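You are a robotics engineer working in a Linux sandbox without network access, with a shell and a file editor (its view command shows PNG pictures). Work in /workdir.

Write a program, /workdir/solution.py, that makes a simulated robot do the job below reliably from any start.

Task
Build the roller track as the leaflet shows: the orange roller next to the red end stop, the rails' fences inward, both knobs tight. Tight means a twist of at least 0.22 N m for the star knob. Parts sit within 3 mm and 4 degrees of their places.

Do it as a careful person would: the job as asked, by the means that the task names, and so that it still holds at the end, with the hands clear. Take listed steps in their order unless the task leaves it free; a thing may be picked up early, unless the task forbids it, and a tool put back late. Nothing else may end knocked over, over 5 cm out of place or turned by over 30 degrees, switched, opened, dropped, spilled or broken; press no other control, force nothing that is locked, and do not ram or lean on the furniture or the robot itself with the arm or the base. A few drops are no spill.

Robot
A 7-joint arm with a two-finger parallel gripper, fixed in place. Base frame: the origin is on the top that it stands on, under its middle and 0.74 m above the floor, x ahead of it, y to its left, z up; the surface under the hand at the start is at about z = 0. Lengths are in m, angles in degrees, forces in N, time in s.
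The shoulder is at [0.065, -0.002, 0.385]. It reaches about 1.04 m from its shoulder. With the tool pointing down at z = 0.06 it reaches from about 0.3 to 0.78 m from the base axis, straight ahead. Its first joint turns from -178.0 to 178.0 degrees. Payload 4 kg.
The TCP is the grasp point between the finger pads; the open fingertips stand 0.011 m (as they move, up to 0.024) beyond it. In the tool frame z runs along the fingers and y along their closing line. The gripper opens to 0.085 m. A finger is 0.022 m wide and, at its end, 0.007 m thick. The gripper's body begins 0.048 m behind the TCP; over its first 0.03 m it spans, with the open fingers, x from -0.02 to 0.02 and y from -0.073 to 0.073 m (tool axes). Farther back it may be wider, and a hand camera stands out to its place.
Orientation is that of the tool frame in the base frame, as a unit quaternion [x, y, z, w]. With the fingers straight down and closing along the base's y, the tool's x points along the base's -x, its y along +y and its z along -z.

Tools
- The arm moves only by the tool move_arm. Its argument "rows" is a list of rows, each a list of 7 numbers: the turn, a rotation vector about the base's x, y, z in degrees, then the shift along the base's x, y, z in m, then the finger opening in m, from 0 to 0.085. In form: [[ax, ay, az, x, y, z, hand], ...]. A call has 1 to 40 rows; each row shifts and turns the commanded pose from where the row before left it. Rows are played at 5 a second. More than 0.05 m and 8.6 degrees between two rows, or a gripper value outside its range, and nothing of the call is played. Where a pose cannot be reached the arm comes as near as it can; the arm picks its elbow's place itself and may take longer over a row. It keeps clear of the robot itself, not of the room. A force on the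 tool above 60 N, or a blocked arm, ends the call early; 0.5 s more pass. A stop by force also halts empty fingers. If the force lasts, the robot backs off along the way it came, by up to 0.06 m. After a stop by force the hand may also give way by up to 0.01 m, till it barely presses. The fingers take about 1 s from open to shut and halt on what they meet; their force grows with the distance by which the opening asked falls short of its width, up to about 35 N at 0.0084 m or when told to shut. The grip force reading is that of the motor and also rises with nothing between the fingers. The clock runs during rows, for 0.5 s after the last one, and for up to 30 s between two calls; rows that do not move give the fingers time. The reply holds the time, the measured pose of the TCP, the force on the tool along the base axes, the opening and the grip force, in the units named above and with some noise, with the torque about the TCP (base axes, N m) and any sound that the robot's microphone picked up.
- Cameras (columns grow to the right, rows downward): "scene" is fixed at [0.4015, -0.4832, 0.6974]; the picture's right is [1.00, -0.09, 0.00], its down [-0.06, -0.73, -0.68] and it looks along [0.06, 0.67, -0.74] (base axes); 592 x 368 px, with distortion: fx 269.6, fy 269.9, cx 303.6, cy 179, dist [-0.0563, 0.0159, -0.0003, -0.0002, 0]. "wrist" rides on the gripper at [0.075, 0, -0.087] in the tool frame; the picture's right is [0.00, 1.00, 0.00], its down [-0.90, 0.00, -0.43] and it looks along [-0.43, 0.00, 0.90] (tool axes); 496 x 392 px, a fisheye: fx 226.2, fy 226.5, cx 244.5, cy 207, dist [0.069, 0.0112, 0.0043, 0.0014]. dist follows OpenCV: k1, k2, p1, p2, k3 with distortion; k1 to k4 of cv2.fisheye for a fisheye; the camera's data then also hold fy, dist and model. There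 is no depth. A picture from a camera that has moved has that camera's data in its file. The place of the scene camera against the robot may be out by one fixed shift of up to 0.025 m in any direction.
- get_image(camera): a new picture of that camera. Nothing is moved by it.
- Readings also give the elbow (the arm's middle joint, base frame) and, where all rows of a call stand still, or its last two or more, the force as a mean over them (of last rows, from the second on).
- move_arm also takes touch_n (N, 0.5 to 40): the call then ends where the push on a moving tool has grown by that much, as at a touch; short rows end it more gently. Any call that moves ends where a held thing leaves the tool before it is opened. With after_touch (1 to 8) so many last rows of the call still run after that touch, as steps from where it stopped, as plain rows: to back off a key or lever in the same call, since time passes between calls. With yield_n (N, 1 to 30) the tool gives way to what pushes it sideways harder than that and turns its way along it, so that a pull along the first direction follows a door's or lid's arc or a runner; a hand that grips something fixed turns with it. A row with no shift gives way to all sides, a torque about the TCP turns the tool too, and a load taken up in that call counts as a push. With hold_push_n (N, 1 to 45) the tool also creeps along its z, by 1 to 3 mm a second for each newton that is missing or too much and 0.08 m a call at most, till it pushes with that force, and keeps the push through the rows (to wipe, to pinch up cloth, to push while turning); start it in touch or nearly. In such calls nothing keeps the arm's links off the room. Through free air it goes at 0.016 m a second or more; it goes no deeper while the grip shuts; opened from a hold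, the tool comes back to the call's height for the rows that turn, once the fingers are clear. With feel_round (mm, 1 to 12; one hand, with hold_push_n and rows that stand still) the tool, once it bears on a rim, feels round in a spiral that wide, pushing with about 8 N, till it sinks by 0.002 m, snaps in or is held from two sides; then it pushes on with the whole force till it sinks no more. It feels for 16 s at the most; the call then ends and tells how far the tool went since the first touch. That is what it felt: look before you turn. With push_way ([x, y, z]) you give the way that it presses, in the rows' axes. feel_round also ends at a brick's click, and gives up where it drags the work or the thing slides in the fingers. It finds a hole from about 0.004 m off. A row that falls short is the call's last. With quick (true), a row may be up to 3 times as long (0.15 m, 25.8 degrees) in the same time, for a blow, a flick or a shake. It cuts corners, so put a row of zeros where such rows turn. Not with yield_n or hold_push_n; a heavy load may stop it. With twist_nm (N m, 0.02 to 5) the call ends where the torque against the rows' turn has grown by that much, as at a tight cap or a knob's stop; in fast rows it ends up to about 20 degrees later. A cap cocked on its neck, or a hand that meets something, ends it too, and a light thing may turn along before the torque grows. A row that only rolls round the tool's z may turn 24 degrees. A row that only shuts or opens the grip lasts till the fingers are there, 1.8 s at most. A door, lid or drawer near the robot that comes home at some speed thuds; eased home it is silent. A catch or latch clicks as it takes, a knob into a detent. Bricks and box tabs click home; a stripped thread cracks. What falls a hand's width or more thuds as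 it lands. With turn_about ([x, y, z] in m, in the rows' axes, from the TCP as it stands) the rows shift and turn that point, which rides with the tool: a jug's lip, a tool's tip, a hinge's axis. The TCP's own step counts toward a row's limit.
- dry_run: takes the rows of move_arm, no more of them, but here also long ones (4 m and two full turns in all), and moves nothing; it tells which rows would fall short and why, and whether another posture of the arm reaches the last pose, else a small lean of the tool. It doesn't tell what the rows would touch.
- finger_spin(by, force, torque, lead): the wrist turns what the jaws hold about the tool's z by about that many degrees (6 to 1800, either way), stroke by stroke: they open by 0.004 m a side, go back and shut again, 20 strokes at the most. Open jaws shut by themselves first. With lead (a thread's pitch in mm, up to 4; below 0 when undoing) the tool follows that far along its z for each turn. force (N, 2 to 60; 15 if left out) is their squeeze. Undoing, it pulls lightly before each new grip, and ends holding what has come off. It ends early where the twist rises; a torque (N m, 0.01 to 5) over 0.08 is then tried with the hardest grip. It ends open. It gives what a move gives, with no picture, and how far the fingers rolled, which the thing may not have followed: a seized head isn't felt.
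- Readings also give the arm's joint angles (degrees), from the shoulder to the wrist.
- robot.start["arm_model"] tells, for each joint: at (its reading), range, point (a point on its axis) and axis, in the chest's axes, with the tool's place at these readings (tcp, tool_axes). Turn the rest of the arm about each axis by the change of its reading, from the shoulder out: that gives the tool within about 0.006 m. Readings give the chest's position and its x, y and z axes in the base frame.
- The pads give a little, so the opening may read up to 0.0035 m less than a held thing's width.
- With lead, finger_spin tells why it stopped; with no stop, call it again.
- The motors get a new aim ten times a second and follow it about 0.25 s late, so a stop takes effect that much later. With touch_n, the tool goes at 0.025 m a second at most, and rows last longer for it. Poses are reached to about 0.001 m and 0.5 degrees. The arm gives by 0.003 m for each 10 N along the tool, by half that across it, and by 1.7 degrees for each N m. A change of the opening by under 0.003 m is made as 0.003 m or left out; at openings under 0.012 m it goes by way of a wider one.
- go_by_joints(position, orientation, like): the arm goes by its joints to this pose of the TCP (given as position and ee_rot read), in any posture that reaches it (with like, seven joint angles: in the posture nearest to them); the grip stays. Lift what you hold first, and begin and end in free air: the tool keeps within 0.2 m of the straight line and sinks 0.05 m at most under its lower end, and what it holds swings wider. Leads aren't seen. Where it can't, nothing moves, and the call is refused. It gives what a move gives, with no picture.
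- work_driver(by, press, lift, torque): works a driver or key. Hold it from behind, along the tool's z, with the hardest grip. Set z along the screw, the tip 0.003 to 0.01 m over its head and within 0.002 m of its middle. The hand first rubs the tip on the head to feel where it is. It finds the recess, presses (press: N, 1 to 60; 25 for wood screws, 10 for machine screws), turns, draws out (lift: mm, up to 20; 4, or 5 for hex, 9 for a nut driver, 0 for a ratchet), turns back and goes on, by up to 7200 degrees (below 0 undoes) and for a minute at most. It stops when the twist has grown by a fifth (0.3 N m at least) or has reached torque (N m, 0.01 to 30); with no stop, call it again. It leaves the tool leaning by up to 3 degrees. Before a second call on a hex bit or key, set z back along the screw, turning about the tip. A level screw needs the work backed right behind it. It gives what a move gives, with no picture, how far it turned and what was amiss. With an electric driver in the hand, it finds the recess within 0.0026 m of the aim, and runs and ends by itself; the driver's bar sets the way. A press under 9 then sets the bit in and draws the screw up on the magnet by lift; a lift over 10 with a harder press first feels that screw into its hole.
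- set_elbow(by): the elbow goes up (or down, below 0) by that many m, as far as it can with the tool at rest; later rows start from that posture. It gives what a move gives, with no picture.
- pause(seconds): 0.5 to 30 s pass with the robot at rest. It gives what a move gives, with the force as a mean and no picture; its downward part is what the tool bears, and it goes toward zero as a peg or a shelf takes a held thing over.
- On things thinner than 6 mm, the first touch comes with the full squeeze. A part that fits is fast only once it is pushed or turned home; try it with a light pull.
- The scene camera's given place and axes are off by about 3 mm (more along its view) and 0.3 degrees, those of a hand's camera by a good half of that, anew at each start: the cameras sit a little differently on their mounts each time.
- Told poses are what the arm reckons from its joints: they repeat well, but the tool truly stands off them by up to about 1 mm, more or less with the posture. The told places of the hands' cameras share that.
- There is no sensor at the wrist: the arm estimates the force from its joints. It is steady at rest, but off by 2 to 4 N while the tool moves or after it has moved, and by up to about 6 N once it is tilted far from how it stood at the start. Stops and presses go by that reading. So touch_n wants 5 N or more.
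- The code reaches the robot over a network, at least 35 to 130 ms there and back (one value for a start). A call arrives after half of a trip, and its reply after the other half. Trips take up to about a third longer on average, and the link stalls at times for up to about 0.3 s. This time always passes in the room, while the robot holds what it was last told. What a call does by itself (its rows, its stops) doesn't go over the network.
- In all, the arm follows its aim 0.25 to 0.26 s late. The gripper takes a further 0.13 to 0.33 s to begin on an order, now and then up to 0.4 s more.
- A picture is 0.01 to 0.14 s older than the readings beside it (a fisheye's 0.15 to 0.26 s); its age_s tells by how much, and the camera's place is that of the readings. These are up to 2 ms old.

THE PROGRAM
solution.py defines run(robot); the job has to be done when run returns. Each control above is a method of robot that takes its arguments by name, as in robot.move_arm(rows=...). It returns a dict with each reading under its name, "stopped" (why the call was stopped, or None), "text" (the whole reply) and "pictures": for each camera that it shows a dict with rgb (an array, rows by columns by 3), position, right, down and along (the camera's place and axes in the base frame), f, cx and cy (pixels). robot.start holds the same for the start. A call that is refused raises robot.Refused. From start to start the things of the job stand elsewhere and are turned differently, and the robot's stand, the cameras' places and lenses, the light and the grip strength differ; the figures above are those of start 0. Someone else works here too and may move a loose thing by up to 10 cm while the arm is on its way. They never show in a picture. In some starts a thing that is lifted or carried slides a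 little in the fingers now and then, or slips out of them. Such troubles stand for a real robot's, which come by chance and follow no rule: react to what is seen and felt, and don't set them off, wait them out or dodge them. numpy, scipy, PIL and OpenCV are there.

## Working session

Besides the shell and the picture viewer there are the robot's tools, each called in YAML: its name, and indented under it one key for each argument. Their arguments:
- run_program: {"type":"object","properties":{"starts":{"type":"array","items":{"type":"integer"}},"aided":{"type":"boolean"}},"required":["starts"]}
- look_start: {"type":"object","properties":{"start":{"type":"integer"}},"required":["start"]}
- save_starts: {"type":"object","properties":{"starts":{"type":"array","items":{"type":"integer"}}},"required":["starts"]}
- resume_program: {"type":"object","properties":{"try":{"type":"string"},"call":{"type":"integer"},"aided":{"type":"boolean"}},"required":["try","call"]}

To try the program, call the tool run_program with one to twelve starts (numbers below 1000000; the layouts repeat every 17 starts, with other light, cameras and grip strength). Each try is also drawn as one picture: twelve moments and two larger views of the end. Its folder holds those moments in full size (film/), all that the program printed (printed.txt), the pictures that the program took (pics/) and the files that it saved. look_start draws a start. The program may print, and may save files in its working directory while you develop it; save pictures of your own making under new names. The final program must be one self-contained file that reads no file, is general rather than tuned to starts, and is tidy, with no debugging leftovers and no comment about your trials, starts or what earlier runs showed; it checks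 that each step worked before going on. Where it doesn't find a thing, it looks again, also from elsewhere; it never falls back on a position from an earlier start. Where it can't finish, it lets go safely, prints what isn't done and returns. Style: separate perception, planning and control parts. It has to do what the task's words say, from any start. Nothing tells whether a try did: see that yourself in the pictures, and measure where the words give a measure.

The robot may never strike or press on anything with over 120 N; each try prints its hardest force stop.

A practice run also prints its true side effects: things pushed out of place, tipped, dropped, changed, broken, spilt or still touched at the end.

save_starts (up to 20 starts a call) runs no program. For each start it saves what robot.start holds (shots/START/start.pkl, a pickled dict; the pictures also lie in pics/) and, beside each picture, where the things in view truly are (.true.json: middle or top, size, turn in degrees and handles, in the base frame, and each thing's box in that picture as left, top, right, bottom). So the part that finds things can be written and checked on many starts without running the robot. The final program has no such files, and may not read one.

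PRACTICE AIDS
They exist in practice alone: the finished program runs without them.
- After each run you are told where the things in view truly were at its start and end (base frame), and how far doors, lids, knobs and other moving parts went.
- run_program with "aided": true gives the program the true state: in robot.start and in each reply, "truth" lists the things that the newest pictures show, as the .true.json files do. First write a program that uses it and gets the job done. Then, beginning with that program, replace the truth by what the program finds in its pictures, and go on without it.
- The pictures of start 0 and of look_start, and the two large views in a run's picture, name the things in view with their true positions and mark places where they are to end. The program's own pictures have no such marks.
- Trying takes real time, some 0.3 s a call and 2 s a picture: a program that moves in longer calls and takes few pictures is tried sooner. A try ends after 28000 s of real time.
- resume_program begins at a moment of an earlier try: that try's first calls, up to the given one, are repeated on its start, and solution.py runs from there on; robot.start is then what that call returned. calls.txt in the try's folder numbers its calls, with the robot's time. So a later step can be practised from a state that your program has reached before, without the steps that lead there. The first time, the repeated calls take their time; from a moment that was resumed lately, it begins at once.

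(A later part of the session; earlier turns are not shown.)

```bash
cd /workdir && cat src/2_perception.py
```

```text
# ======================================================================================
# Perception: pictures, fitting a model's edges to them, and searching the bench
# ======================================================================================

WOOD = np.array([0.86, 0.78, 0.66])

# Three cues, each a mix of red, green and blue: lightness, warmth and redness. Bare wood has neither of the last two.
LIGHT, WARM, RED = range(3)
CUE_MIX = np.array([[0.3, 0.5, 0.2], [0.5, 0.5, -1.24], [1.0, -1.1, 0.0]])

# The materials by rank, each with its rough colour and the cue that tells it from those further down.
MATERIALS = {
    "unknown": ((0.15, 0.15, 0.15), LIGHT),
    "yellow": ((0.85, 0.72, 0.24), WARM),
    "red": ((0.62, 0.17, 0.15), RED),
    "orange": ((0.88, 0.52, 0.22), WARM),
    "black": ((0.17, 0.17, 0.17), LIGHT),
    "dark": ((0.32, 0.32, 0.32), LIGHT),
    "steel": ((0.58, 0.57, 0.56), LIGHT),
    "hole": ((0.45, 0.40, 0.34), LIGHT),
    "bright": ((0.85, 0.85, 0.85), WARM),
    "wood": (WOOD, LIGHT),
}
RANK = {name: rank for rank, name in enumerate(MATERIALS)}
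MATERIAL_CUE = np.array([cue for _, cue in MATERIALS.values()])
MATERIAL_LEVELS = np.array([colour for colour, _ in MATERIALS.values()]) @ CUE_MIX.T

Fit = namedtuple("Fit", "body support seen")
Mount = namedtuple("Mount", "told error")  # the camera's told pose in the tool frame, and how far off that it truly is


def cast(bodies, eye, rays):
    """The depth and the material that each ray meets first; wood where it meets no body."""
    depth, material = np.full(len(rays), np.inf), np.full(len(rays), RANK["wood"])
    for body in bodies:
        to_middle = transform(body.pose, body.bounds.place[:3, 3]) - eye
        near = np.flatnonzero(to_middle @ to_middle - (rays @ to_middle) ** 2 < body.bounds.half @ body.bounds.half)
        for solid in body.solids if len(near) else ():
            place = body.pose @ solid.place
            enter, by_top = solid.hit(transform(inverse(place), eye), rays[near] @ place[:3, :3])
            nearer = enter < depth[near]
            depth[near[nearer]] = enter[nearer]
            material[near[nearer]] = np.where(by_top[nearer], RANK[solid.material], RANK[solid.side])
    return depth, material


def camera_pose(picture):
    """The camera's pose as it is told: x to the picture's right, y down it, z along the view."""
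    result = pose(*picture["position"])
    result[:3, :3] = Rotation.from_matrix([picture["right"], picture["down"], picture["along"]]).as_matrix().T
    return result


class View:
    """A picture of the hand's fisheye camera, with its colours balanced on the bench's wood."""

    FIELD = 1.12  # radians from the axis, up to which the picture is used

    def __init__(self, picture, opening, mount):
        told = camera_pose(picture)
        self.tool, self.opening = told @ inverse(mount.told), opening
        self.eye, self.axes = told[:3, 3] + self.tool[:3, :3] @ mount.error, told[:3, :3].T
        self.focal = np.array([picture["f"], picture.get("fy", picture["f"])])
        self.centre = np.array([picture["cx"], picture["cy"]])
        self.lens = np.r_[np.asarray(picture["dist"])[3::-1], 1.0]
        self.size = np.array(picture["rgb"].shape[1::-1])
        self.hand = make_hand(round(opening, 3)).at(self.tool)
        self.colours = self.balance(picture["rgb"].astype(np.float32))
        self.cues = (self.colours @ CUE_MIX.T).astype(np.float32)

    @staticmethod
    def balance(rgb):
        pixels = rgb[::3, ::3].reshape(-1, 3)
        saturation = 1 - pixels[:, 2] / (pixels[:, 0] + 1)
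        woody = pixels[(saturation > 0.1) & (saturation < 0.42) & (pixels[:, 1] > 90) & (pixels[:, 0] >= pixels[:, 1])]
        return rgb * (WOOD / np.median(woody, axis=0) if len(woody) > 200 else 1 / 255)

    def project(self, points):
        """The pixels of points in the base frame, and whether each is inside the picture."""
        local = (points - self.eye) @ self.axes.T
        angle = np.arctan2(np.hypot(local[..., 0], local[..., 1]), local[..., 2])
        pixels = self.centre + self.focal * unit(local[..., :2]) * (angle * np.polyval(self.lens, angle ** 2))[..., None]
        return pixels, (angle < self.FIELD) & ((pixels > 3) & (pixels < self.size - 4)).all(axis=-1)

    def rays(self, pixels):
        flat = (pixels - self.centre) / self.focal
        angle = bent = np.linalg.norm(flat, axis=-1, keepdims=True)
        for _ in range(12):
            angle = bent / np.polyval(self.lens, angle ** 2)
        return np.concatenate([unit(flat) * np.sin(angle), np.cos(angle)], axis=-1) @ self.axes

    def sample(self, image, pixels):
        x, y = pixels[..., 0].astype(np.float32), pixels[..., 1].astype(np.float32)
        return cv2.remap(image, x, y, cv2.INTER_LINEAR, borderMode=cv2.BORDER_REPLICATE)


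class Probes:
    """Short lines across a body's visible edges in one view, and how much the picture steps along each."""

    STEP = 0.5

    def __init__(self, view, body, others, reach):
        local, directions = body.edges(view.eye)
        points, directions = transform(body.pose, local), directions @ body.pose[:3, :3].T
        pixels, inside = view.project(points)
        along = view.project(points + 1e-4 * directions)[0] - pixels
        across = unit(along[:, ::-1] * [1, -1])
        distance = np.linalg.norm(points - view.eye, axis=1)
        inside &= np.linalg.norm(along, axis=1) > 0.25e-4 * view.focal[0] / distance

        bodies = [body] + list(others) + ([] if body.kind == "fingers" else [view.hand])
        flanks = [pixels + side * across for side in (0.9, -0.9, 3.5, -3.5)]
        depth, material = (found.reshape(4, -1) for found in cast(bodies, view.eye, view.rays(np.vstack(flanks))))
        cue = MATERIAL_CUE[material[:2].min(axis=0)]
        contrast = MATERIAL_LEVELS[material[0], cue] - MATERIAL_LEVELS[material[1], cue]
        exposed = cast(bodies, view.eye, unit(points - view.eye))[0] > distance - 0.0006
        keep = inside & exposed & (np.abs(contrast) > 0.1) & (material != RANK["unknown"]).all(axis=0)

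        self.index, self.local, self.pixels, self.across = np.flatnonzero(keep), local[keep], pixels[keep], across[keep]
        self.shifts = np.arange(-reach, reach + 0.1, self.STEP)
        self.steps = self.read(view, cue[keep], contrast[keep])
        self.levers = np.stack([((view.project(transform(nudged(body.pose, step), self.local))[0] - self.pixels)
                                 * self.across).sum(axis=1) / step.sum()
                                for step in np.diag([1e-5] * 3 + [1e-3] * 3)], axis=1)

    def read(self, view, cue, contrast):
        """The step in each probe's cue over two pixels, as a share of the contrast that is expected there."""
        if not len(cue):
            return np.zeros((0, len(self.shifts)))
        shifts = np.arange(self.shifts[0] - 1, self.shifts[-1] + 1.1, self.STEP)
        line = self.pixels[:, None] + shifts[:, None] * self.across[:, None]
        beside = 0.8 * self.across[:, None, ::-1] * [1, -1]
        levels = sum(view.sample(view.cues, line + side * beside) for side in (-1, 0, 1))[np.arange(len(cue)), :, cue] / 3
        return (levels[:, 4:] - levels[:, :-4]) / contrast[:, None]

    def peaks(self):
        """How far along each probe its edge lies, and whether there is one."""
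        steps = self.steps
        crest = (steps[:, 1:-1] >= steps[:, :-2]) & (steps[:, 1:-1] > steps[:, 2:])
        merit = crest * steps[:, 1:-1] * (1 - 0.6 * (self.shifts[1:-1] / self.shifts[-1]) ** 2)
        best, rows = merit.argmax(axis=1) + 1, np.arange(len(steps))
        before, top, after = (steps[rows, best + i] for i in (-1, 0, 1))
        between = 0.5 * (before - after) / np.minimum(before - 2 * top + after, -1e-6)
        return self.shifts[best] + self.STEP * np.clip(between, -0.5, 0.5), crest[rows, best - 1] & (top > 0.18)


def coarse_step(probes, slack):
    """Tries steps on a grid over the three freest ways to move, and returns the one that lays most edges right."""
    levers, steps = np.vstack([p.levers for p in probes]), np.vstack([p.steps for p in probes])
    some = slice(None, None, 1 + len(levers) // 300)
    levers, steps = levers[some], np.pad(np.clip(steps[some], 0, 0.5), ((0, 0), (1, 1)))
    steps = ndimage.maximum_filter1d(steps, 3, axis=1)
    reach = probes[0].shifts[-1]
    pixels_per_unit = np.percentile(np.abs(levers), 90, axis=0) + 1e-9
    spans = np.minimum(2.5 * slack * pixels_per_unit, reach)
    free = np.argsort(-spans)[:3]
    ranges = [np.linspace(-span, span, 2 * int(span / 1.2) + 1) / scale if way in free and span > 1.2 else [0.0]
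              for way, (span, scale) in enumerate(zip(spans, pixels_per_unit))]
    trials = np.stack(np.meshgrid(*ranges), axis=-1).reshape(-1, 6)
    columns = np.clip(np.rint((trials @ levers.T + reach) / Probes.STEP) + 1, 0, steps.shape[1] - 1).astype(int)
    merit = steps[np.arange(len(levers)), columns].mean(axis=1) - 0.002 * ((trials / slack) ** 2).sum(axis=1)
    return trials[merit.argmax()]


def fit(body, views, others, slack, reach=10):
    """Moves the body, within about slack of its pose, till its edges lie on those in the views.

    slack holds three shifts and three turns in the body's axes; reach is how many pixels off it may be.
    The result's support is the share of the edges in sight that were found, and seen is their number.
    """
    slack, guess = np.asarray(slack, float), body.pose
    support, seen = 0.0, 0
    for stage, stage_reach in enumerate((reach, 3.0, 2.0, 2.0)):
        probes = [Probes(view, body, others, stage_reach) for view in views]
        levers = np.vstack([p.levers for p in probes])
        seen = len(levers)
        if seen < 12:
            return Fit(body, 0.0, seen)
        if stage == 0:
            body = body.at(nudged(body.pose, coarse_step(probes, slack)))
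            continue
        misses, found = (np.concatenate(column) for column in zip(*[p.peaks() for p in probes]))
        step, drift = np.zeros(6), offset(guess, body.pose)
        for _ in range(6):
            weights = found / (1 + ((misses - levers @ step) / (0.25 * stage_reach)) ** 2)
            normal = (levers.T * weights) @ levers + np.diag(slack ** -2.0)
            step = np.linalg.solve(normal, (levers.T * weights) @ misses - drift / slack ** 2)
        body = body.at(nudged(body.pose, step))
        support = np.mean(found & (np.abs(misses - levers @ step) < 0.8))
    return Fit(body, support, seen)


def best_of(fits):
    return max(fits, key=lambda result: result.support)


def calibrate(shots):
    """Finds the hand camera's mount from (picture, told tool pose) pairs that show the open fingers."""
    mounts = [inverse(tool) @ camera_pose(picture) for picture, tool in shots]
    told = nudged(mounts[0], np.mean([offset(mounts[0], mount) for mount in mounts], axis=0))
    errors = []
    for picture, _ in shots:
        view = View(picture, WIDE_OPEN, Mount(told, np.zeros(3)))
        found = fit(make_fingers(WIDE_OPEN).at(view.tool), [view], [], [0.002] * 3 + [0.01] * 3, reach=12)
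        if found.support > 0.75:
            errors.append(offset(found.body.pose, view.tool)[:3])
    return Mount(told, np.median(errors, axis=0) if errors else np.zeros(3))


def ramp(values, start, end):
    return np.clip((values - start) / (end - start), 0, 1)


def tones(view):
    """For each pixel, how well it passes for each of the tones that the patterns are made of."""
    red, green, blue = np.moveaxis(cv2.GaussianBlur(view.colours, (0, 0), 0.6) + 0.02, -1, 0)
    light = view.cues[..., LIGHT]
    grey = ramp(red / blue, 1.19, 1.10)
    yellow = ramp(blue / green, 0.70, 0.60) * ramp(red / green, 1.52, 1.40)
    orange = ramp(blue / green, 0.80, 0.68) * ramp(red / green, 1.22, 1.32) * ramp(red / green, 2.4, 2.1)
    crimson = ramp(red / green, 1.6, 1.9) * ramp(blue / green, 0.60, 0.72)
    plain = 1 - np.maximum.reduce([yellow, orange, crimson])
    dark = ramp(light, 0.58, 0.45) * plain
    bare, slate = (1 - grey) * plain * (1 - dark), grey * dark
    return {"dark": dark, "pale": 1 - dark, "metal": grey * ramp(light, 0.35, 0.55), "yellow": yellow, "orange": orange,
            "red": cv2.dilate(crimson, np.ones((3, 3))), "bare": bare, "covered": 1 - bare,
            "dull": plain, "trim": np.maximum(dark, yellow), "slate": slate, "not slate": 1 - slate,
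            "paper": grey * ramp(light, 0.55, 0.7), "ground": np.maximum(bare, ramp(light, 0.62, 0.42))}


def spots(xs, ys):
    return np.array(list(itertools.product(xs, ys)))


def ring(radius, count):
    angles = np.linspace(0, 2 * np.pi, count, endpoint=False)
    return radius * np.stack([np.cos(angles), np.sin(angles)], axis=1)


# How each thing looks from above: groups of points, each with its tone and its height. The search starts from every
# place that has the first group's tone. Then come the turn after which the look repeats, and the least score.
Pattern = namedtuple("Pattern", "groups period least")


def roller_pattern(tone):
    return Pattern([(tone, 0.025, spots([-0.05, 0.0, 0.05], [0.0])),
                    ("bare", 0.02, spots([-0.092, 0.092], [-0.013, 0.013])),
                    (tone, 0.025, spots(spread(0.075, 0.015), [-0.005, 0.005])),
                    ("ground", 0.02, spots(spread(0.075, 0.025), [-0.021, 0.021]))], 180, 0.45)


PATTERNS = {
    "frame": Pattern([("red", 0.05, spots([0.148], spread(0.075, 0.03))),
                      ("trim", BEAM_TOP, spots(spread(0.14, 0.03), [-0.085, 0.085])),
                      ("pale", BEAM_TOP, spots(spread(0.14, 0.03), [-0.102, 0.102])),
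                      ("pale", BEAM_TOP, spots([-0.162, 0.162], [-0.087, 0.087]))], 360, 0.25),
    "leaflet": Pattern([("covered", 0.007, spots([0.006], [-0.2, 0.0, 0.2])),
                        ("bare", 0.007, spots([-0.007], [-0.19, -0.1, 0.0, 0.1, 0.19])),
                        ("bare", 0.007, spots([0.002], [-0.226, 0.226])),
                        ("covered", 0.007, spots([0.006, 0.02], spread(0.2, 0.04))),
                        ("paper", 0.007, spots([0.01], spread(0.2, 0.04)))], 360, 0.25),
    "steel roller": roller_pattern("metal"),
    "orange roller": roller_pattern("orange"),
    "rail": Pattern([("yellow", 0.008, spots([-0.125, 0.0, 0.125], [0.0])),
                     ("yellow", 0.008, spots(spread(0.135, 0.03), [-0.012, 0.012])),
                     ("dull", 0.008, spots([-0.155, 0.155], [-0.01, 0.01]))], 180, 0.6),
    "knob": Pattern([("slate", KNOB_TOP, ring(0.006, 3)), ("not slate", KNOB_TOP, ring(0.026, 12)),
                     ("slate", KNOB_TOP, ring(0.012, 8)), ("not slate", KNOB_TOP, ring(0.034, 12))], 1, 0.35),
}


class Mosaic:
    """The bench from above, pieced together from the nearest of some views."""

    CELL = 0.0025

    def __init__(self, views):
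        self.views, self.levels = views, {}
        eyes = np.array([view.eye for view in views])
        margin = 1.2 * eyes[:, 2].max()
        self.corner = eyes[:, :2].min(axis=0) - margin
        self.shape = np.ceil((eyes[:, :2].max(axis=0) + margin - self.corner) / self.CELL).astype(int)
        self.tones = [tones(view) for view in views]
        self.hidden = [self.hidden_pixels(view) for view in views]

    @staticmethod
    def hidden_pixels(view):
        width, height = view.size
        pixels = np.stack(np.meshgrid(np.arange(1.5, width, 4), np.arange(1.5, height, 4)), axis=-1)
        depth = cast([view.hand, STAND], view.eye, view.rays(pixels.reshape(-1, 2)))[0]
        coarse = cv2.dilate(np.isfinite(depth).reshape(pixels.shape[:2]).astype(np.uint8), np.ones((3, 3)))
        return cv2.resize(coarse, (int(width), int(height)), interpolation=cv2.INTER_NEAREST)

    def level(self, height):
        """For each cell at that height, the view that shows it best (-1: none) and its pixel there."""
        if height not in self.levels:
            cells = np.stack(np.indices(self.shape), axis=-1) * self.CELL + self.corner
            points = np.dstack([cells, np.full(self.shape, height)])
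            source, pixels, nearest = np.full(self.shape, -1), np.zeros_like(cells), np.full(self.shape, np.inf)
            for index, view in enumerate(self.views):
                found, inside = view.project(points)
                distance = np.linalg.norm(points - view.eye, axis=-1)
                better = inside & (view.sample(self.hidden[index], found) == 0) & (distance < np.minimum(nearest, 2 * view.eye[2]))
                source[better], pixels[better], nearest[better] = index, found[better], distance[better]
            self.levels[height] = source, pixels
        return self.levels[height]

    def layer(self, tone, height):
        """That tone's map at that height; nan where no view shows the place."""
        source, pixels = self.level(height)
        layer = np.full(self.shape, np.nan, np.float32)
        for index, view in enumerate(self.views):
            layer[source == index] = view.sample(self.tones[index][tone], pixels)[source == index]
        layer[[0, -1]] = layer[:, [0, -1]] = np.nan
        return layer

    def in_the_open(self, cells, height, bodies):
        """Those of the cells that the bodies neither fill nor hide."""
        points = np.c_[cells * self.CELL + self.corner, np.full(len(cells), height)]
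        source, free = self.level(height)[0][tuple(cells.T)], np.ones(len(cells), bool)
        for index, view in enumerate(self.views):
            sight = points[source == index] - view.eye
            free[source == index] = cast(bodies, view.eye, unit(sight))[0] > np.linalg.norm(sight, axis=1) + 0.012
        return cells[free]

    def matches(self, pattern, count, others):
        """The poses on the bench at which the pattern fits best, the best first."""
        layers = [self.layer(tone, height) for tone, height, _ in pattern.groups]
        seeds = self.in_the_open(2 * np.argwhere(layers[0][::2, ::2] > 0.5), pattern.groups[0][1], others)
        anchor = pattern.groups[0][2].mean(axis=0)
        found = []
        for yaw in np.arange(0, pattern.period, 2.0):
            turn = pose(yaw=yaw)[:2, :2]
            cells, score = seeds, np.ones(len(seeds))
            for layer, (_, _, points) in zip(layers, pattern.groups):
                where = np.clip(cells[:, None] + np.rint((points - anchor) @ turn.T / self.CELL).astype(int), 0, self.shape - 1)
                score = score * np.nan_to_num(layer[where[..., 0], where[..., 1]], nan=0.7).mean(axis=1)
                cells, score = cells[score > pattern.least], score[score > pattern.least]
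            found.append(np.c_[cells * self.CELL + self.corner - turn @ anchor, np.full(len(cells), yaw), score])
        found, best = np.vstack(found), []
        while len(found) and len(best) < count:
            x, y, yaw, _ = found[found[:, 3].argmax()]
            best.append(pose(x, y, 0, yaw))
            found = found[np.hypot(found[:, 0] - x, found[:, 1] - y) > 0.025]
        return best


MODELS = {body.kind: body for body in (FRAME, LEAFLET, ORANGE_ROLLER, RAIL, KNOB, STEEL_ROLLER)}

# For each kind: the ways in which it may lie on a pose that its pattern gave; how unsure a rough pose of it is, how far
# it may have slid in the fingers, and how far it may have settled when let go; the least support that counts as seen.
Looks = namedtuple("Looks", "lies rough slid settled least")
ROLLER_LOOKS = Looks([pose(z=0.018)], [0.005, 0.005, 0.002, 0.01, 0.3, 3], [0.005, 0.0004, 0.003, 0.01, 3, 0.4],
                     [0.002, 0.002, 0.002, 0.01, 0.7, 1], 0.5)
LOOKS = {
    "frame": Looks([pose()], [0.006, 0.006, 0.001, 0.1, 0.1, 2], None, [0.003, 0.003, 0.0007, 0.15, 0.15, 0.6], 0.5),
    "leaflet": Looks([pose()], [0.005, 0.008, 0.001, 0.1, 0.1, 1.5], None, None, 0.6),
    "steel roller": ROLLER_LOOKS,
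    "orange roller": ROLLER_LOOKS,
    "rail": Looks([pose(yaw=yaw) @ pose(y=0.004) for yaw in (0, 180)], [0.006, 0.006, 0.0007, 0.1, 0.1, 2],
                  [0.005, 0.0004, 0.003, 0.5, 3, 0.4], [0.002, 0.002, 0.002, 0.5, 0.7, 1], 0.65),
    "knob": Looks([pose(yaw=yaw) for yaw in (0, 20, 40)], [0.004, 0.004, 0.0007, 0.1, 0.1, 8],
                  [0.002, 0.0004, 0.002, 0.5, 2, 1], None, 0.7),
}
HELD_SUPPORT = 0.5


def overlap(body, others):
    points = transform(body.pose, body.shell(0.01))
    return any(other.distance(points).min() < -0.004 or other.kind == body.kind
               and np.linalg.norm(other.position - body.position) < 0.02 for other in others)


def share_in_sight(view, body, others):
    points = transform(body.pose, body.shell(0.04))[::3]
    sight = points - view.eye
    free = cast([view.hand] + list(others), view.eye, unit(sight))[0] > np.linalg.norm(sight, axis=1)
    return np.mean(view.project(points)[1] & free)


def clearest(views, body, others):
    return max(views, key=lambda view: share_in_sight(view, body, others) ** 2 / np.linalg.norm(body.position - view.eye))


def refit(body, view, others, reach=10):
    """Fits a body that is roughly known, and that rests on something, to one view."""
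    rack = [RACK.at(body.pose)] if "roller" in body.kind and body.position[2] < 0.025 else []
    return fit(body, [view], list(others) + rack, LOOKS[body.kind].rough, reach)


def fit_held(part, view, others):
    """Fits a part in the fingers. It is taken to have slid only where that lays clearly more of its edges right."""
    slack = np.array(LOOKS[part.kind].slid)
    firm = fit(part, [view], others, np.minimum(slack, [0.001, 0.0004, 0.0006, 0.4, 0.3, 0.4]), reach=4)
    slid = fit(part, [view], others, slack, reach=16)
    if max(firm.support, slid.support) < HELD_SUPPORT + 0.15:
        pivoted = [part.at(turned(part.pose, view.tool[:3, 3], angle, view.tool[:3, 1])) for angle in (-14, -7, 7, 14)]
        slid = best_of([slid] + [fit(guess, [view], others, slack, reach=16) for guess in pivoted])
    return slid if slid.support > firm.support + 0.06 else firm


def search(mosaic, model, count, others):
    """Up to count things like the model that the mosaic's views show, apart from the other bodies."""
    kind, sure, doubtful = model.kind, [], []
    for place in mosaic.matches(PATTERNS[kind], count + 8, others):
        known, guesses = list(others) + sure, [model.at(place @ lie) for lie in LOOKS[kind].lies]
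        if len(sure) < count and not overlap(guesses[0], known):
            view = clearest(mosaic.views, guesses[0], known)
            best = best_of(refit(guess, view, known) for guess in guesses)
            if best.support > 0.85 and not overlap(best.body, known):
                sure.append(best.body)
            elif best.support > LOOKS[kind].least:
                doubtful.append(best)
    for result in sorted(doubtful, key=lambda result: -result.support):
        if len(sure) < count and not overlap(result.body, list(others) + sure):
            sure.append(result.body)
    return sure
```

```bash
cd /workdir && cat src/3_planning.py
```

```text
# ======================================================================================
# Planning: reach, clearance, grips and routes
# ======================================================================================

SHOULDER = np.array([0.06, 0.0, 0.385])
WRIST_LENGTH = 0.3095
NEAREST, FARTHEST = 0.25, 0.712  # of the wrist from the shoulder
MOST_SWIVEL = 150
DOWN = pose(roll=180)

FLOOR = 0.004  # the hand keeps this far above the bench, so that it misses the rack too
BERTH = {"leaflet": 0.012, "stand": 0.006}
GRIP_GAP, ROUTE_GAP = 0.002, 0.02
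APPROACH, LIFT = 0.10, 0.045


def upright(x=0.0, y=0.0, z=0.0, yaw=0.0, pitch=0.0, roll=0.0):
    """A tool pose with the fingers down and the camera toward yaw; pitch leans the wrist that way too."""
    return pose(x, y, z, yaw, pitch, roll) @ DOWN


def backed(tool, distance):
    return tool @ pose(z=-distance)


def raised(tool, height):
    return shifted(tool, height * UP)


def posture_of(tool):
    """The wrist's azimuth and radius about the shoulder, the TCP's height, and the hand's swivel, pitch and roll."""
    yaw, roll, pitch = Rotation.from_matrix((tool @ DOWN)[:3, :3]).as_euler("ZXY", degrees=True)
    x, y, _ = tool[:3, 3] - WRIST_LENGTH * tool[:3, 2] - SHOULDER
    azimuth = np.degrees(np.arctan2(y, x))
    return np.array([azimuth, np.hypot(x, y), tool[2, 3], wrap(yaw - azimuth), pitch, roll])


def tool_in(posture):
    azimuth, radius, height, swivel, pitch, roll = posture
    tool = upright(yaw=azimuth + swivel, pitch=pitch, roll=roll)
    tool[:3, 3] = SHOULDER + transform(pose(yaw=azimuth), [radius, 0, 0]) + WRIST_LENGTH * tool[:3, 2]
    tool[2, 3] = height
    return tool


def in_reach(tool, give=0.0):
    wrist = tool[:3, 3] - WRIST_LENGTH * tool[:3, 2] - SHOULDER
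    return np.hypot(*wrist[:2]) > NEAREST - give and np.linalg.norm(wrist) < FARTHEST + give


def strain(tool):
    """How awkward a pose is for the arm, in degrees of lean; inf where it is out of reach."""
    swivel = abs(posture_of(tool)[3])
    if not in_reach(tool) or swivel > MOST_SWIVEL:
        return np.inf
    return np.degrees(np.arccos(np.clip(-tool[2, 2], -1, 1))) + swivel / 30 + max(0, swivel - 110) / 3


@lru_cache(maxsize=64)
def hand_points(opening, spacing):
    return make_hand(opening).shell(spacing)


def clearance(tools, points, obstacles):
    """The least room that points of the tool frame have at any of the tool poses."""
    swept = np.vstack([transform(tool, points) for tool in tools])
    return min([swept[:, 2].min() - FLOOR] + [body.distance(swept).min() - BERTH.get(body.kind, 0) for body in obstacles])


def load_points(load):
    """Points all over a held part, which is posed in the tool frame."""
    return transform(load.pose, load.shell(0.01))


def moving_points(opening, load):
    return np.vstack([hand_points(round(opening, 3), 0.015)] + ([load_points(load)] if load else []))


def way_out(tool, opening, load, obstacles):
    """Tool poses that lift a part just taken. Where something overhangs it, it is first drawn from under that."""
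    low, points, options = raised(tool, 0.008), moving_points(opening, load), []
    for slide in [np.zeros(2)] + [slide for distance in np.arange(0.015, 0.13, 0.015) for slide in ring(distance, 12)]:
        drawn = [shifted(low, np.r_[share * slide, 0]) for share in np.linspace(0, 1, 6)]
        room = clearance([raised(drawn[-1], height) for height in np.arange(0.02, 0.14, 0.015)], load_points(load), obstacles)
        if not slide.any() or in_reach(drawn[-1]) and clearance(drawn, points, obstacles) > -0.002:
            options.append((room, [low, drawn[-1], raised(drawn[-1], LIFT - 0.008)]))
            if room > 0.012:
                break
    return max(options, key=lambda option: option[0])[1]


def with_room(tool, opening, load, obstacles):
    """The tool pose, raised as far as it takes for the hand and its load to be well clear."""
    points = moving_points(opening, load)
    return next((each for each in (raised(tool, height) for height in np.arange(0, 0.08, 0.01))
                 if clearance([each], points, obstacles) > 0.008), tool)


def plan_route(start, goal, winding, opening, load, obstacles):
    """Tool poses that rise, swing round the shoulder and sink to the goal, as low as is clear; None if no way is.

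    winding is the last joint's angle.
    """
    first, last, points = posture_of(start), posture_of(goal), moving_points(opening, load)
    first[3] = winding + wrap(first[3] - winding)
    count = int(np.max(np.abs(last - first) / [4, 0.03, np.inf, 7, 5, 5])) + 2
    shares = np.linspace(0, 1, count)
    detours = itertools.product(np.arange(0, 0.28, 0.03), (0, 0.04, 0.08, 0.12, -0.04))
    for rise, bulge in sorted(detours, key=lambda detour: detour[0] + 0.6 * abs(detour[1])):
        postures = first + np.outer(shares, last - first)
        postures[:, 1] += bulge * np.sin(np.pi * shares)
        postures[:, 2] = max(first[2], last[2]) + rise
        swing = [tool_in(posture) for posture in postures]
        if all(in_reach(tool, 0.012) for tool in swing[1:]) and clearance(swing, points, obstacles) > ROUTE_GAP:
            return swing + [goal]
    return None


def pinch(point, width, depth, yaw=0.0, pitch=0.0, roll=0.0):
    """The tool pose at which the fingertips, shut on that width, stand depth beyond the point."""
    return upright(*point, yaw, pitch, roll) @ pose(z=depth - fingertip(width))


def depth_for(drop, pitch):
    """The depth at which the lowest corner of a pitched fingertip is drop below the point."""
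    return (drop - 0.011 * abs(np.sin(np.radians(pitch)))) / np.cos(np.radians(pitch))


def knob_pinch(yaw, pitch):
    return pinch([0, 0, KNOB_TOP - 0.002], KNOB_WIDTH, depth_for(0.0105, pitch), yaw, pitch)


# A hold lists the tool poses, in a part's frame, that give one and the same grip on it, and what that grip costs.
Hold = namedtuple("Hold", "tools cost")
ROLLER_HOLDS = [Hold([pinch([0, 0, 0], 2 * ROLLER_RADIUS, depth, yaw, pitch, roll)
                      for yaw in (0, 180) for roll in sorted(range(-21, 22, 3), key=abs)], cost)
                for depth, cost in ((0.010, 0), (0.006, 6)) for pitch in (0, 5, -5, 10, -10, 15, -15, 20, 25)]
RAIL_HOLDS = [Hold([pinch([along, FENCE_LINE, FENCE_TOP - 0.005], RAIL_PLATE, depth_for(0.0095, pitch), yaw, pitch)], 600 * abs(along))
              for along in (0, -0.02, 0.02) for yaw in (0, 180) for pitch in range(-24, 25, 3)]
KNOB_HOLDS = [Hold([knob_pinch(yaw, pitch) for yaw in range(0, 360, 60)], 0) for pitch in range(-12, 31, 3)]

# For each kind: its holds, the width that is gripped, the openings for taking and for letting go, and from where,
# in its seat's axes, the camera shows both the held part and the seat.
Handling = namedtuple("Handling", "holds width ready release lookout")
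ROLLER_HANDLING = Handling(ROLLER_HOLDS, 2 * ROLLER_RADIUS, 0.044, 0.040, [0, 0, 0.04])
HANDLING = {
    "steel roller": ROLLER_HANDLING,
    "orange roller": ROLLER_HANDLING,
    "rail": Handling(RAIL_HOLDS, RAIL_PLATE, 0.022, 0.014, [0, -0.045, 0.05]),
    "knob": Handling(KNOB_HOLDS, KNOB_WIDTH, 0.05, 0.049, [0, 0, 0.028]),
}
FIRST_TURN = 60

# grasp is the tool's pose in the part's frame as it takes the part, put its pose in the seat's frame as it lets go,
# and held the part's pose in the tool frame.
Transfer = namedtuple("Transfer", "cost part seat grasp put held")


def accessible(tool, widths, obstacles, gap=GRIP_GAP):
    """Whether the hand, at each of those openings, has room there, on the way in, and for lifting."""
    tools = [tool, backed(tool, 0.02), backed(tool, 0.05), backed(tool, APPROACH), raised(tool, LIFT)]
    points = np.vstack([hand_points(width, 0.006) for width in widths])
    return all(in_reach(each, 0.01 - gap) for each in tools) and all(clearance([each], points, obstacles) > gap for each in tools)


def easiest(tools, place, twists, widths, obstacles, limit):
    """The least strain below limit, with its tool pose, at which the hand gets at a place and can twist it."""
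    options = [(max(strain(place @ pose(yaw=twist) @ tool) for twist in twists), index) for index, tool in enumerate(tools)]
    for cost, index in sorted(options):
        if cost < limit and all(accessible(place @ pose(yaw=twist) @ tools[index], widths, obstacles) for twist in twists):
            return cost, tools[index]
    return np.inf, None


def plan_transfer(part, seat, target, obstacles):
    """The easiest way to take the part and to put it at target, the pose of its seat; None if there is none."""
    handling, best, limit = HANDLING[part.kind], None, np.inf
    twists = (0, -FIRST_TURN) if part.kind == "knob" else (0,)
    for hold in sorted(handling.holds, key=lambda hold: hold.cost + 100 * hold.tools[0][2, 2]):
        taking, grasp = easiest(hold.tools, part.pose, (0,), (handling.width, handling.ready), obstacles, limit - hold.cost)
        if grasp is not None:
            putting, put = easiest(hold.tools, target, twists, (handling.width, handling.release), obstacles, limit - hold.cost - taking)
            if put is not None:
                limit = hold.cost + taking + putting
                best = Transfer(limit, part, seat, grasp, put, inverse(hold.tools[0]))
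    return best


def plan_next(parts, targets, obstacles):
    """The transfer to make first; targets gives the poses of the free seats that parts of one kind are to fill."""
    def plan(part, seat):
        return plan_transfer(part, seat, targets[seat], [body for body in obstacles if body is not part])

    seats = list(targets)
    if len(seats) == len(parts) == 2:
        pairings = [[plan(part, seat) for part, seat in zip(order, seats)] for order in (parts, parts[::-1])]
        plans = min(pairings, key=lambda plans: sum(each.cost if each else 1e3 for each in plans))
    else:
        nearest_first = sorted(parts, key=lambda part: np.linalg.norm(part.position - targets[seats[0]][:3, 3]))
        plans = (plan(part, seat) for seat in seats for part in nearest_first)
    return next(filter(None, plans), None)


Strokes = namedtuple("Strokes", "pitch start end")


def outward(point):
    return np.degrees(np.arctan2(point[1] - SHOULDER[1], point[0] - SHOULDER[0]))


def plan_strokes(centre, obstacles):
    """The hand's pitch, and the yaws between which it turns a knob that is to end at centre; None if it can't."""
    points = np.vstack([hand_points(width, 0.006) for width in (KNOB_WIDTH, HANDLING["knob"].release)])
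    yaws, options = outward(centre) + np.arange(120, -121, -10), []
    for pitch in (0, 8, 14, 18, 21, 25, 29):
        tools = [pose(*centre) @ knob_pinch(yaw, pitch) for yaw in yaws]
        runs, count = ndimage.label([in_reach(tool, 0.003) and clearance([tool], points, obstacles) > GRIP_GAP for tool in tools])
        for run in (yaws[runs == label] for label in range(1, count + 1)):
            span = (run[0] - run[-1]) // 60 * 60
            if span:
                options.append((span - 8 * pitch, Strokes(pitch, run.mean() + span / 2, run.mean() - span / 2)))
        if options and options[-1][1].start - options[-1][1].end > 200:
            break
    return max(options)[1] if options else None
```

```bash
cd /workdir && cat src/4_control.py src/5_job.py
```

```text
# ======================================================================================
# Control: the arm with its fingers and its camera, and the moves that seat the parts
# ======================================================================================

class Setback(Exception):
    """Something did not go as planned; the step may be tried again."""


def told_pose(state):
    result = pose(*state["position"])
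    result[:3, :3] = Rotation.from_quat(state["ee_rot"]).as_matrix()
    return result


def leg(start, end):
    """The turn (a rotation vector) and the shift from one pose to another, in the base's axes."""
    return np.r_[Rotation.from_matrix(end[:3, :3] @ start[:3, :3].T).as_rotvec(degrees=True), end[:3, 3] - start[:3, 3]]


class Arm:
    """Moves the tool through poses and keeps track of what it holds."""

    ROW_SHIFT, ROW_TURN, QUICK_TURN, CALL_ROWS = 0.045, 8.4, 16.5, 40
    TOUCH = {"touch_n": 7.0}
    PRESS = {"hold_push_n": 7.0, "push_way": [0.0, 0.0, -1.0]}

    def __init__(self, robot):
        self.robot, self.state = robot, robot.start
        self.mount, self.bias = None, np.eye(4)
        self.aim, self.asked = self.tool, WIDE_OPEN  # the pose and the opening that the arm was last told
        self.load = None  # the held part, posed in the tool frame

    @property
    def tool(self):
        return told_pose(self.state) @ self.bias

    @property
    def opening(self):
        return self.state["grip_width"]

    @property
    def carried(self):
        return self.load.at(self.tool @ self.load.pose)

    def call(self, name, **arguments):
        try:
            return getattr(self.robot, name)(**arguments)
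        except self.robot.Refused as refusal:
            raise Setback(f"{name} was refused: {refusal}") from refusal

    def play(self, path, **guards):
        """Goes through the tool poses, and tells whether it was stopped early."""
        rows, longest_turn = [], self.QUICK_TURN if guards.get("quick") else self.ROW_TURN
        for step in map(leg, [self.aim] + path[:-1], path):
            count = int(max(np.linalg.norm(step[:3]) / longest_turn, np.linalg.norm(step[3:]) / self.ROW_SHIFT)) + 1
            rows += [(step / count).tolist() + [self.asked]] * count
        for first in range(0, len(rows), self.CALL_ROWS):
            self.state = self.call("move_arm", rows=rows[first:first + self.CALL_ROWS], **guards)
            if self.state["stopped"]:
                break
        stopped = bool(self.state["stopped"])
        self.aim = self.tool if stopped or "hold_push_n" in guards else path[-1]
        self.check_load()
        return stopped

    def check_load(self):
        if self.load and self.opening < 0.6 * HANDLING[self.load.kind].width:
            kind, self.load = self.load.kind, None
            raise Setback(f"the {kind} slipped out of the fingers")

    def rest(self, seconds=0.5):
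        self.state = self.call("pause", seconds=seconds)
        self.check_load()

    def follow(self, path, **guards):
        """Goes through tool poses that lie in free air."""
        stopped, self.aim = self.play(path, **guards), self.tool
        if stopped:
            self.rest(1.0)
        if stopped or np.linalg.norm(self.tool[:3, 3] - path[-1][:3, 3]) > 0.012:
            raise Setback("the arm was held up on its way")

    def travel(self, goal, obstacles):
        route = plan_route(self.tool, goal, self.state["joint angles"][6], max(self.opening, self.asked), self.load, obstacles)
        if route is None:
            raise Setback("no clear way was found")
        self.follow(route)

    def feel_to(self, goal):
        """Goes slowly toward the goal till it touches something, and tells how far short of it the tool is."""
        self.play([goal], **self.TOUCH)
        return np.linalg.norm(self.tool[:3, 3] - goal[:3, 3])

    def set_opening(self, opening):
        self.load, self.asked = None, opening
        self.play([self.aim])

    def shoot(self):
        """A picture of the hand's camera, taken at rest, and the tool's pose as told beside it."""
        self.rest()
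        return self.call("get_image", camera="wrist")["pictures"]["wrist"], told_pose(self.state)

    def look(self):
        picture, told = self.shoot()
        view = View(picture, self.opening, self.mount)
        self.bias, self.aim = inverse(told) @ view.tool, view.tool
        return view


def above(arm, goal):
    return arm.tool[2, 3] - goal[2, 3]


def lay_roller(arm, goal, _):
    """Lowers the axles into their slots, and tells whether they got there."""
    arm.follow([raised(goal, 0.018)])
    arm.feel_to(raised(goal, -0.001))
    return above(arm, goal) < 0.003


def lay_rail(arm, goal, doubt):
    """Lowers the rail over its stud, felt for within doubt mm, and onto its pins, and tells whether it lies on the beam."""
    arm.follow([raised(goal, 0.042), raised(goal, 0.032)])
    arm.follow([raised(goal, 0.021)])
    arm.feel_to(raised(goal, -0.001))
    if above(arm, goal) > 0.010:
        arm.play([arm.aim] * 3, feel_round=doubt, **arm.PRESS)
    if 0.002 < above(arm, goal) < 0.010:
        stud = arm.carried.position
        arm.play([turned(arm.aim, stud, angle) for angle in (0, 0.8, 1.6, 0.8, 0, -0.8, -1.6, -0.8, 0)], **arm.PRESS)
    return above(arm, goal) < 0.002


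def start_knob(arm, goal, doubt):
    """Lowers the knob over its stud, felt for within doubt mm, and starts the thread, and tells whether it went on."""
    arm.follow([raised(goal, 0.019)])
    arm.feel_to(raised(goal, THREAD_LENGTH - 0.001))
    if above(arm, goal) > THREAD_LENGTH + 0.002:
        arm.play([arm.aim] * 3, feel_round=doubt, **arm.PRESS)
    if above(arm, goal) > THREAD_LENGTH + 0.002:
        return False
    arm.play([turned(arm.aim, arm.carried.position, angle) for angle in np.linspace(0, -FIRST_TURN, 9)], **arm.PRESS)
    return True


class Screwer:
    """Turns a knob down its stud stroke by stroke, and keeps track of the knob's axis, height and turn."""

    # Readings of the twist hold up to 0.3 N m of the wrist's own friction.
    ALERT_TWIST, PRISING_TWIST, TIGHT_TWIST = 0.6, 0.4, 0.85
    NUDGE, LAST_STRETCH = 5.0, 90.0

    def __init__(self, arm, strokes, knob, bottom):
        self.arm, self.strokes, self.bottom = arm, strokes, bottom
        self.centre, self.yaw = knob.position.copy(), heading(knob.pose)
        self.yaw += self.way_back()
        self.to_go = (self.centre[2] - bottom) / THREAD_PITCH * 360
        self.twists = []

    def way_back(self):
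        """The widest turn back after which the fingers meet the knob's flats again."""
        return (self.strokes.start + 8 - self.yaw) // 60 * 60

    def tool_at(self, yaw):
        return pose(*self.centre) @ knob_pinch(yaw, self.strokes.pitch)

    def arc(self, end):
        return [self.tool_at(yaw) for yaw in np.linspace(self.yaw, end, int(abs(end - self.yaw) / 16) + 2)[1:]]

    def recentre(self):
        """The shut fingers draw the hand onto the knob's axis along their closing line."""
        closing = self.arm.tool[:2, 1]
        self.centre[:2] += closing * (closing @ (self.arm.tool - self.tool_at(self.yaw))[:2, 3])

    def turn(self, end, **guards):
        """Turns the gripped knob to that yaw, and tells whether it got there."""
        stopped = self.arm.play(self.arc(end), **guards)
        middle = (self.yaw + end) / 2
        reached = middle + wrap(heading(self.arm.tool @ DOWN) - middle) if stopped else end
        self.to_go -= self.yaw - reached
        self.centre[2], self.yaw = self.bottom + max(0, self.to_go) * THREAD_PITCH / 360, reached
        return not stopped

    def resists(self):
        """Turns on by a few small steps, and tells whether the knob resists as a tight one does.

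        Its lobes prise the fingers apart only at about 0.4 N m; a strong grip gives way later still.
        """
        for _ in range(4):
            if self.yaw > self.strokes.end - self.NUDGE:
                self.turn(self.yaw - self.NUDGE)
                self.twists.append(self.arm.state["ft_torque"][2])
                prised = self.arm.opening > KNOB_WIDTH + 0.0009
                if prised and np.mean(self.twists[-2:]) > self.PRISING_TWIST or np.mean(self.twists[-3:]) > self.TIGHT_TWIST:
                    return True
        return False

    def stroke(self):
        """Grips the knob and turns it as far as the arm can, and tells whether it got tight on the way."""
        self.arm.set_opening(0.0)
        if not KNOB_WIDTH - 0.003 < self.arm.opening < KNOB_WIDTH + 0.006:
            raise Setback("the fingers did not shut on the knob")
        self.recentre()
        self.twists = [0.0]
        while self.yaw > self.strokes.end + 1:
            free_to = max(self.strokes.end, self.yaw - self.to_go + self.LAST_STRETCH)
            ran_freely = free_to < self.yaw - 1 and self.turn(free_to, quick=True, twist_nm=self.ALERT_TWIST)
            if not ran_freely and self.resists():
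                return True
        self.recentre()
        return False

    def tighten(self):
        if self.arm.feel_to(self.tool_at(self.yaw)) > 0.003:
            raise Setback("the fingers met something on their way to the knob")
        while not self.stroke():
            if self.to_go < -540:
                raise Setback("the knob does not get tight")
            self.arm.set_opening(HANDLING["knob"].release)
            start = self.yaw + self.way_back()
            self.arm.follow(self.arc(start), quick=True)
            self.yaw = start
        if self.to_go > 540:
            raise Setback("the knob resists before it is down on its rail")


# ======================================================================================
# The job: what stands where, and the leaflet's steps
# ======================================================================================

Seat = namedtuple("Seat", "kind name x y z yaw")
SIDES = ((-1, "right"), (1, "left"))
SEATS = ([Seat("steel roller", f"steel roller {number + 1}", x, 0, AXLE_HEIGHT, 90) for number, x in enumerate(SLOTS[:-1])]
         + [Seat("orange roller", "orange roller", SLOTS[-1], 0, AXLE_HEIGHT, 90)]
         + [Seat("rail", side + " rail", 0, sign * STUD_LINE, BEAM_TOP, 90 - 90 * sign) for sign, side in SIDES]
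         + [Seat("knob", side + " knob", 0, sign * STUD_LINE, BEAM_TOP + RAIL_PLATE, 0) for sign, side in SIDES])

# The wrist's azimuths and radius for each round of looking over the bench; a later round is for what is still missing.
SURVEYS = (((75, 35, -5, -45, -85), 0.30), ((-65, -25, 15, 55, 95), 0.42), ((125, 60, 0, -60, -115), 0.34))
SURVEY_HEIGHT, SURVEY_PITCH = 0.32, -15


class Bench:
    """What is known to stand where."""

    def __init__(self):
        self.frame, self.leaflet = None, None
        self.loose = []
        self.fitted = {}  # for each filled seat, its part's pose in the frame's axes
        self.stale = True  # whether things may have moved since the bench was last looked over

    def seated(self, seat):
        return MODELS[seat.kind].at(self.frame.pose @ self.fitted[seat])

    def record(self, seat, place):
        self.fitted[seat] = inverse(self.frame.pose) @ place

    def track(self):
        return make_track([MODELS[seat.kind].at(place) for seat, place in self.fitted.items()])

    def surroundings(self):
        return [STAND] + ([self.leaflet] if self.leaflet else []) + self.loose

    def bodies(self, but=None):
        track = [self.frame] + [self.seated(seat) for seat in self.fitted if seat != but] if self.frame else []
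        return [body for body in self.surroundings() + track if body is not but]

    def free_seats(self, kind):
        return [seat for seat in SEATS if seat.kind == kind and seat not in self.fitted]

    def parts(self, kind):
        return [part for part in self.loose if part.kind == kind]

    def lacks(self, kind):
        return len(self.free_seats(kind)) - len(self.parts(kind))

    def target(self, seat):
        """Where the seat's part is to be. A knob is set on so that its first turn passes the arm's outward direction."""
        place = self.frame.pose @ pose(seat.x, seat.y, seat.z, seat.yaw)
        return pose(*place[:3, 3], outward(place[:3, 3]) + FIRST_TURN / 2) if seat.kind == "knob" else place

    def take_stock(self, views):
        """Finds the frame, the leaflet and the loose parts anew."""
        mosaic, self.loose = Mosaic(views), []
        found = search(mosaic, self.track(), 1, [STAND])
        if found:
            self.frame = FRAME.at(levelled(found[0].pose))
        elif self.frame and not self.locate_frame(clearest(views, self.frame, [])):
            self.frame = None
        self.leaflet = next(iter(search(mosaic, LEAFLET, 1, self.bodies(but=self.leaflet))), self.leaflet)
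        for kind in ("orange roller", "rail", "knob", "steel roller"):
            if self.lacks(kind):
                self.loose += search(mosaic, MODELS[kind], self.lacks(kind), self.bodies())

    def locate_frame(self, view, others=()):
        """Fits the frame, with what is on it, to the view, and tells whether it was seen."""
        guess = self.track().at(raised(self.frame.pose, -self.frame.position[2]))
        found = fit(guess, [view], self.surroundings() + list(others), LOOKS["frame"].settled)
        if found.support > LOOKS["frame"].least:
            self.frame = FRAME.at(levelled(found.body.pose))
        return found.support > LOOKS["frame"].least

    def confirm(self, part, view):
        """The loose part as the view shows it."""
        self.loose.remove(part)
        found = refit(part, view, self.bodies(), reach=14)
        if found.support < LOOKS[part.kind].least:
            raise Setback(f"the {part.kind} is not where it was seen")
        self.loose.append(found.body)
        return found.body

    def inspect(self, seat, place, view):
        """Whether the view shows a part at about that place, sitting in the seat."""
        part = MODELS[seat.kind].at(place)
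        self.locate_frame(view, [part])
        found = fit(part, [view], self.bodies(), LOOKS[seat.kind].settled)
        ends = np.outer([-0.8, 0.8], [part.bounds.half[0], 0, 0])
        miss = transform(found.body.pose, ends) - transform(self.target(seat), ends)
        return found.support > 0.4 and np.abs(miss[:, :2]).max() < 0.004 and miss[:, 2].max() < 0.005


class Job:
    """Carries out the leaflet's steps, and checks each before going on."""

    TRIES = 6

    def __init__(self, robot):
        self.arm, self.bench = Arm(robot), Bench()
        self.origin = None  # the tool pose from which the held part was lifted
        self.tight = set()

    def survey(self, kind):
        """Looks over the bench, from ever more places, till the frame, the leaflet and all of that kind are found."""
        arm, bench, shots = self.arm, self.bench, []
        arm.asked = WIDE_OPEN
        for azimuths, radius in SURVEYS:
            here = posture_of(arm.tool)[0]
            for azimuth in azimuths[::1 if abs(azimuths[0] - here) < abs(azimuths[-1] - here) else -1]:
                arm.travel(tool_in([azimuth, radius, SURVEY_HEIGHT, 0, SURVEY_PITCH, 0]), bench.bodies())
                shots.append(arm.shoot())
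            arm.mount = arm.mount or calibrate(shots)
            bench.take_stock([View(picture, WIDE_OPEN, arm.mount) for picture, _ in shots])
            if bench.frame and bench.leaflet and not bench.lacks(kind):
                break
        if not bench.frame:
            raise Setback("the frame was not found")
        bench.stale = False

    def approach(self, kind):
        """Goes over the part that is to be fitted next, and returns a transfer that suits it as it is seen from there."""
        arm, bench, handling = self.arm, self.bench, HANDLING[kind]
        if not bench.parts(kind):
            raise Setback(f"no {kind} was found")
        for _ in range(3):
            transfer = plan_next(bench.parts(kind), {seat: bench.target(seat) for seat in bench.free_seats(kind)}, bench.bodies())
            if transfer is None:
                break
            arm.asked = handling.ready
            arm.travel(backed(transfer.part.pose @ transfer.grasp, APPROACH), bench.bodies())
            part = bench.confirm(transfer.part, arm.look())
            if accessible(part.pose @ transfer.grasp, (handling.width, handling.ready), bench.bodies(but=part), gap=0):
                return transfer._replace(part=part)
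        raise Setback(f"the hand can't get at the {kind}")

    def take(self, transfer):
        arm, bench, part = self.arm, self.bench, transfer.part
        width = HANDLING[part.kind].width
        arm.follow([backed(part.pose @ transfer.grasp, 0.035)])
        part = bench.confirm(part, arm.look())
        if arm.feel_to(part.pose @ transfer.grasp) > 0.003:
            raise Setback(f"the fingers met something on their way to the {part.kind}")
        arm.set_opening(0.0)
        if abs(arm.opening - width) > min(0.003, width / 2):
            raise Setback(f"the fingers did not shut on the {part.kind}")
        bench.loose.remove(part)
        # The pads centre and square the part; the rest of the tool's miss stays in the grip.
        miss = offset(transfer.held, inverse(arm.tool) @ part.pose @ transfer.grasp @ transfer.held)
        arm.load = part.at(nudged(transfer.held, miss * [1, 0, 1, 0, 1, 0]))
        lift = way_out(arm.tool, arm.opening, arm.load, bench.bodies())
        self.origin = raised(lift[-1], -LIFT)
        arm.follow(lift)

    def aim(self, transfer):
        """Sees how the part sits in the fingers and where its seat is, and returns the tool pose that joins them."""
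        arm, bench, seat = self.arm, self.bench, transfer.seat

        def tool_for(place):
            return place @ transfer.put @ transfer.held @ inverse(arm.load.pose)

        lookout = tool_for(bench.target(seat) @ pose(*HANDLING[seat.kind].lookout))
        arm.travel(with_room(lookout, arm.opening, arm.load, bench.bodies()), bench.bodies())
        view = arm.look()
        found = fit_held(arm.carried, view, bench.bodies())
        if found.support < HELD_SUPPORT:
            raise Setback(f"the {seat.kind} does not sit in the fingers as it should")
        arm.load = arm.load.at(inverse(view.tool) @ found.body.pose)
        if not bench.locate_frame(view, [arm.carried]):
            raise Setback("the frame is not where it was seen")
        return tool_for(bench.target(seat))

    def put(self, transfer):
        """Lowers the held part into its seat, and returns where it then is."""
        arm, seat = self.arm, transfer.seat
        for doubt in (3, 5, 7):
            goal = self.aim(transfer)
            if {"rail": lay_rail, "knob": start_knob}.get(seat.kind, lay_roller)(arm, goal, doubt):
                return arm.carried.pose @ inverse(transfer.put @ transfer.held)
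            arm.follow([raised(goal, 0.03)])
        raise Setback(f"the {seat.name} does not go into its seat")

    def release(self, kind):
        self.arm.set_opening(HANDLING[kind].release)
        self.arm.follow([backed(self.arm.tool, 0.04)])

    def check_seated(self, seat, place):
        self.arm.asked = WIDE_OPEN
        for distance in (0.015, 0.025, 0.02):
            self.arm.follow([backed(self.arm.tool, distance)])
            if self.bench.inspect(seat, place, self.arm.look()):
                return
        raise Setback(f"the {seat.name} is not to be seen in its seat")

    def fit_next(self, kind):
        transfer = self.approach(kind)
        self.take(transfer)
        place, seat = self.put(transfer), transfer.seat
        self.release(kind)
        if kind == "knob":
            height = self.bench.target(seat)[2, 3] + THREAD_LENGTH - THREAD_PITCH * FIRST_TURN / 360
            self.bench.record(seat, pose(*place[:2, 3], height, heading(place)))
        else:
            self.check_seated(seat, place)
            self.bench.record(seat, self.bench.target(seat))

    def tighten(self, seat):
        arm, bench = self.arm, self.bench
        home = bench.target(seat)[:3, 3]
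        strokes = plan_strokes(home, bench.bodies(but=seat))
        if strokes is None:
            raise Setback(f"the hand can't turn the {seat.name}")
        screwer = Screwer(arm, strokes, bench.seated(seat), home[2])
        arm.asked = HANDLING["knob"].release
        arm.travel(backed(screwer.tool_at(screwer.yaw), 0.04), bench.bodies())
        try:
            screwer.tighten()
        finally:
            bench.record(seat, pose(*screwer.centre, screwer.yaw))
        self.tight.add(seat)
        self.release("knob")

    def let_go(self):
        """Puts a held part down where it was lifted, and draws the open hand away."""
        arm = self.arm
        with suppress(Setback):
            if arm.load:
                arm.travel(raised(self.origin, LIFT), self.bench.bodies())
        with suppress(Setback):
            if arm.load:
                arm.feel_to(raised(arm.tool, -above(arm, self.origin) - 0.002))
        with suppress(Setback):
            if arm.asked == 0:
                arm.set_opening(min(WIDE_OPEN, arm.opening + 0.014))
            arm.play([raised(arm.tool, np.clip(0.2 - arm.tool[2, 3], 0, 0.07))])

    def undone(self):
        """The seats that still need work, in the leaflet's order."""
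        return [seat for seat in SEATS if seat not in self.bench.fitted or seat.kind == "knob" and seat not in self.tight]

    def advance(self):
        """Does the next step, or looks over the bench where that has to come first."""
        bench, kind = self.bench, self.undone()[0].kind
        if bench.stale or bench.lacks(kind):
            self.survey(kind)
        started = [seat for seat in self.undone() if seat in bench.fitted]
        if started:
            self.tighten(started[0])
        elif self.undone()[0].kind == kind:
            self.fit_next(kind)

    def build(self):
        setbacks = Counter()
        while self.undone() and setbacks[len(self.undone())] < self.TRIES:
            try:
                self.advance()
            except Setback as setback:
                print("Setback:", setback)
                setbacks[len(self.undone())] += 1
                self.bench.stale = True
                self.let_go()


def run(robot):
    job = Job(robot)
    try:
        job.build()
    finally:
        job.let_go()
        left = [seat.name + (" not tight" if seat in job.bench.fitted else " not fitted") for seat in job.undone()]
        print("Not done: " + ", ".join(left) if left else "The roller track is built.")
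```

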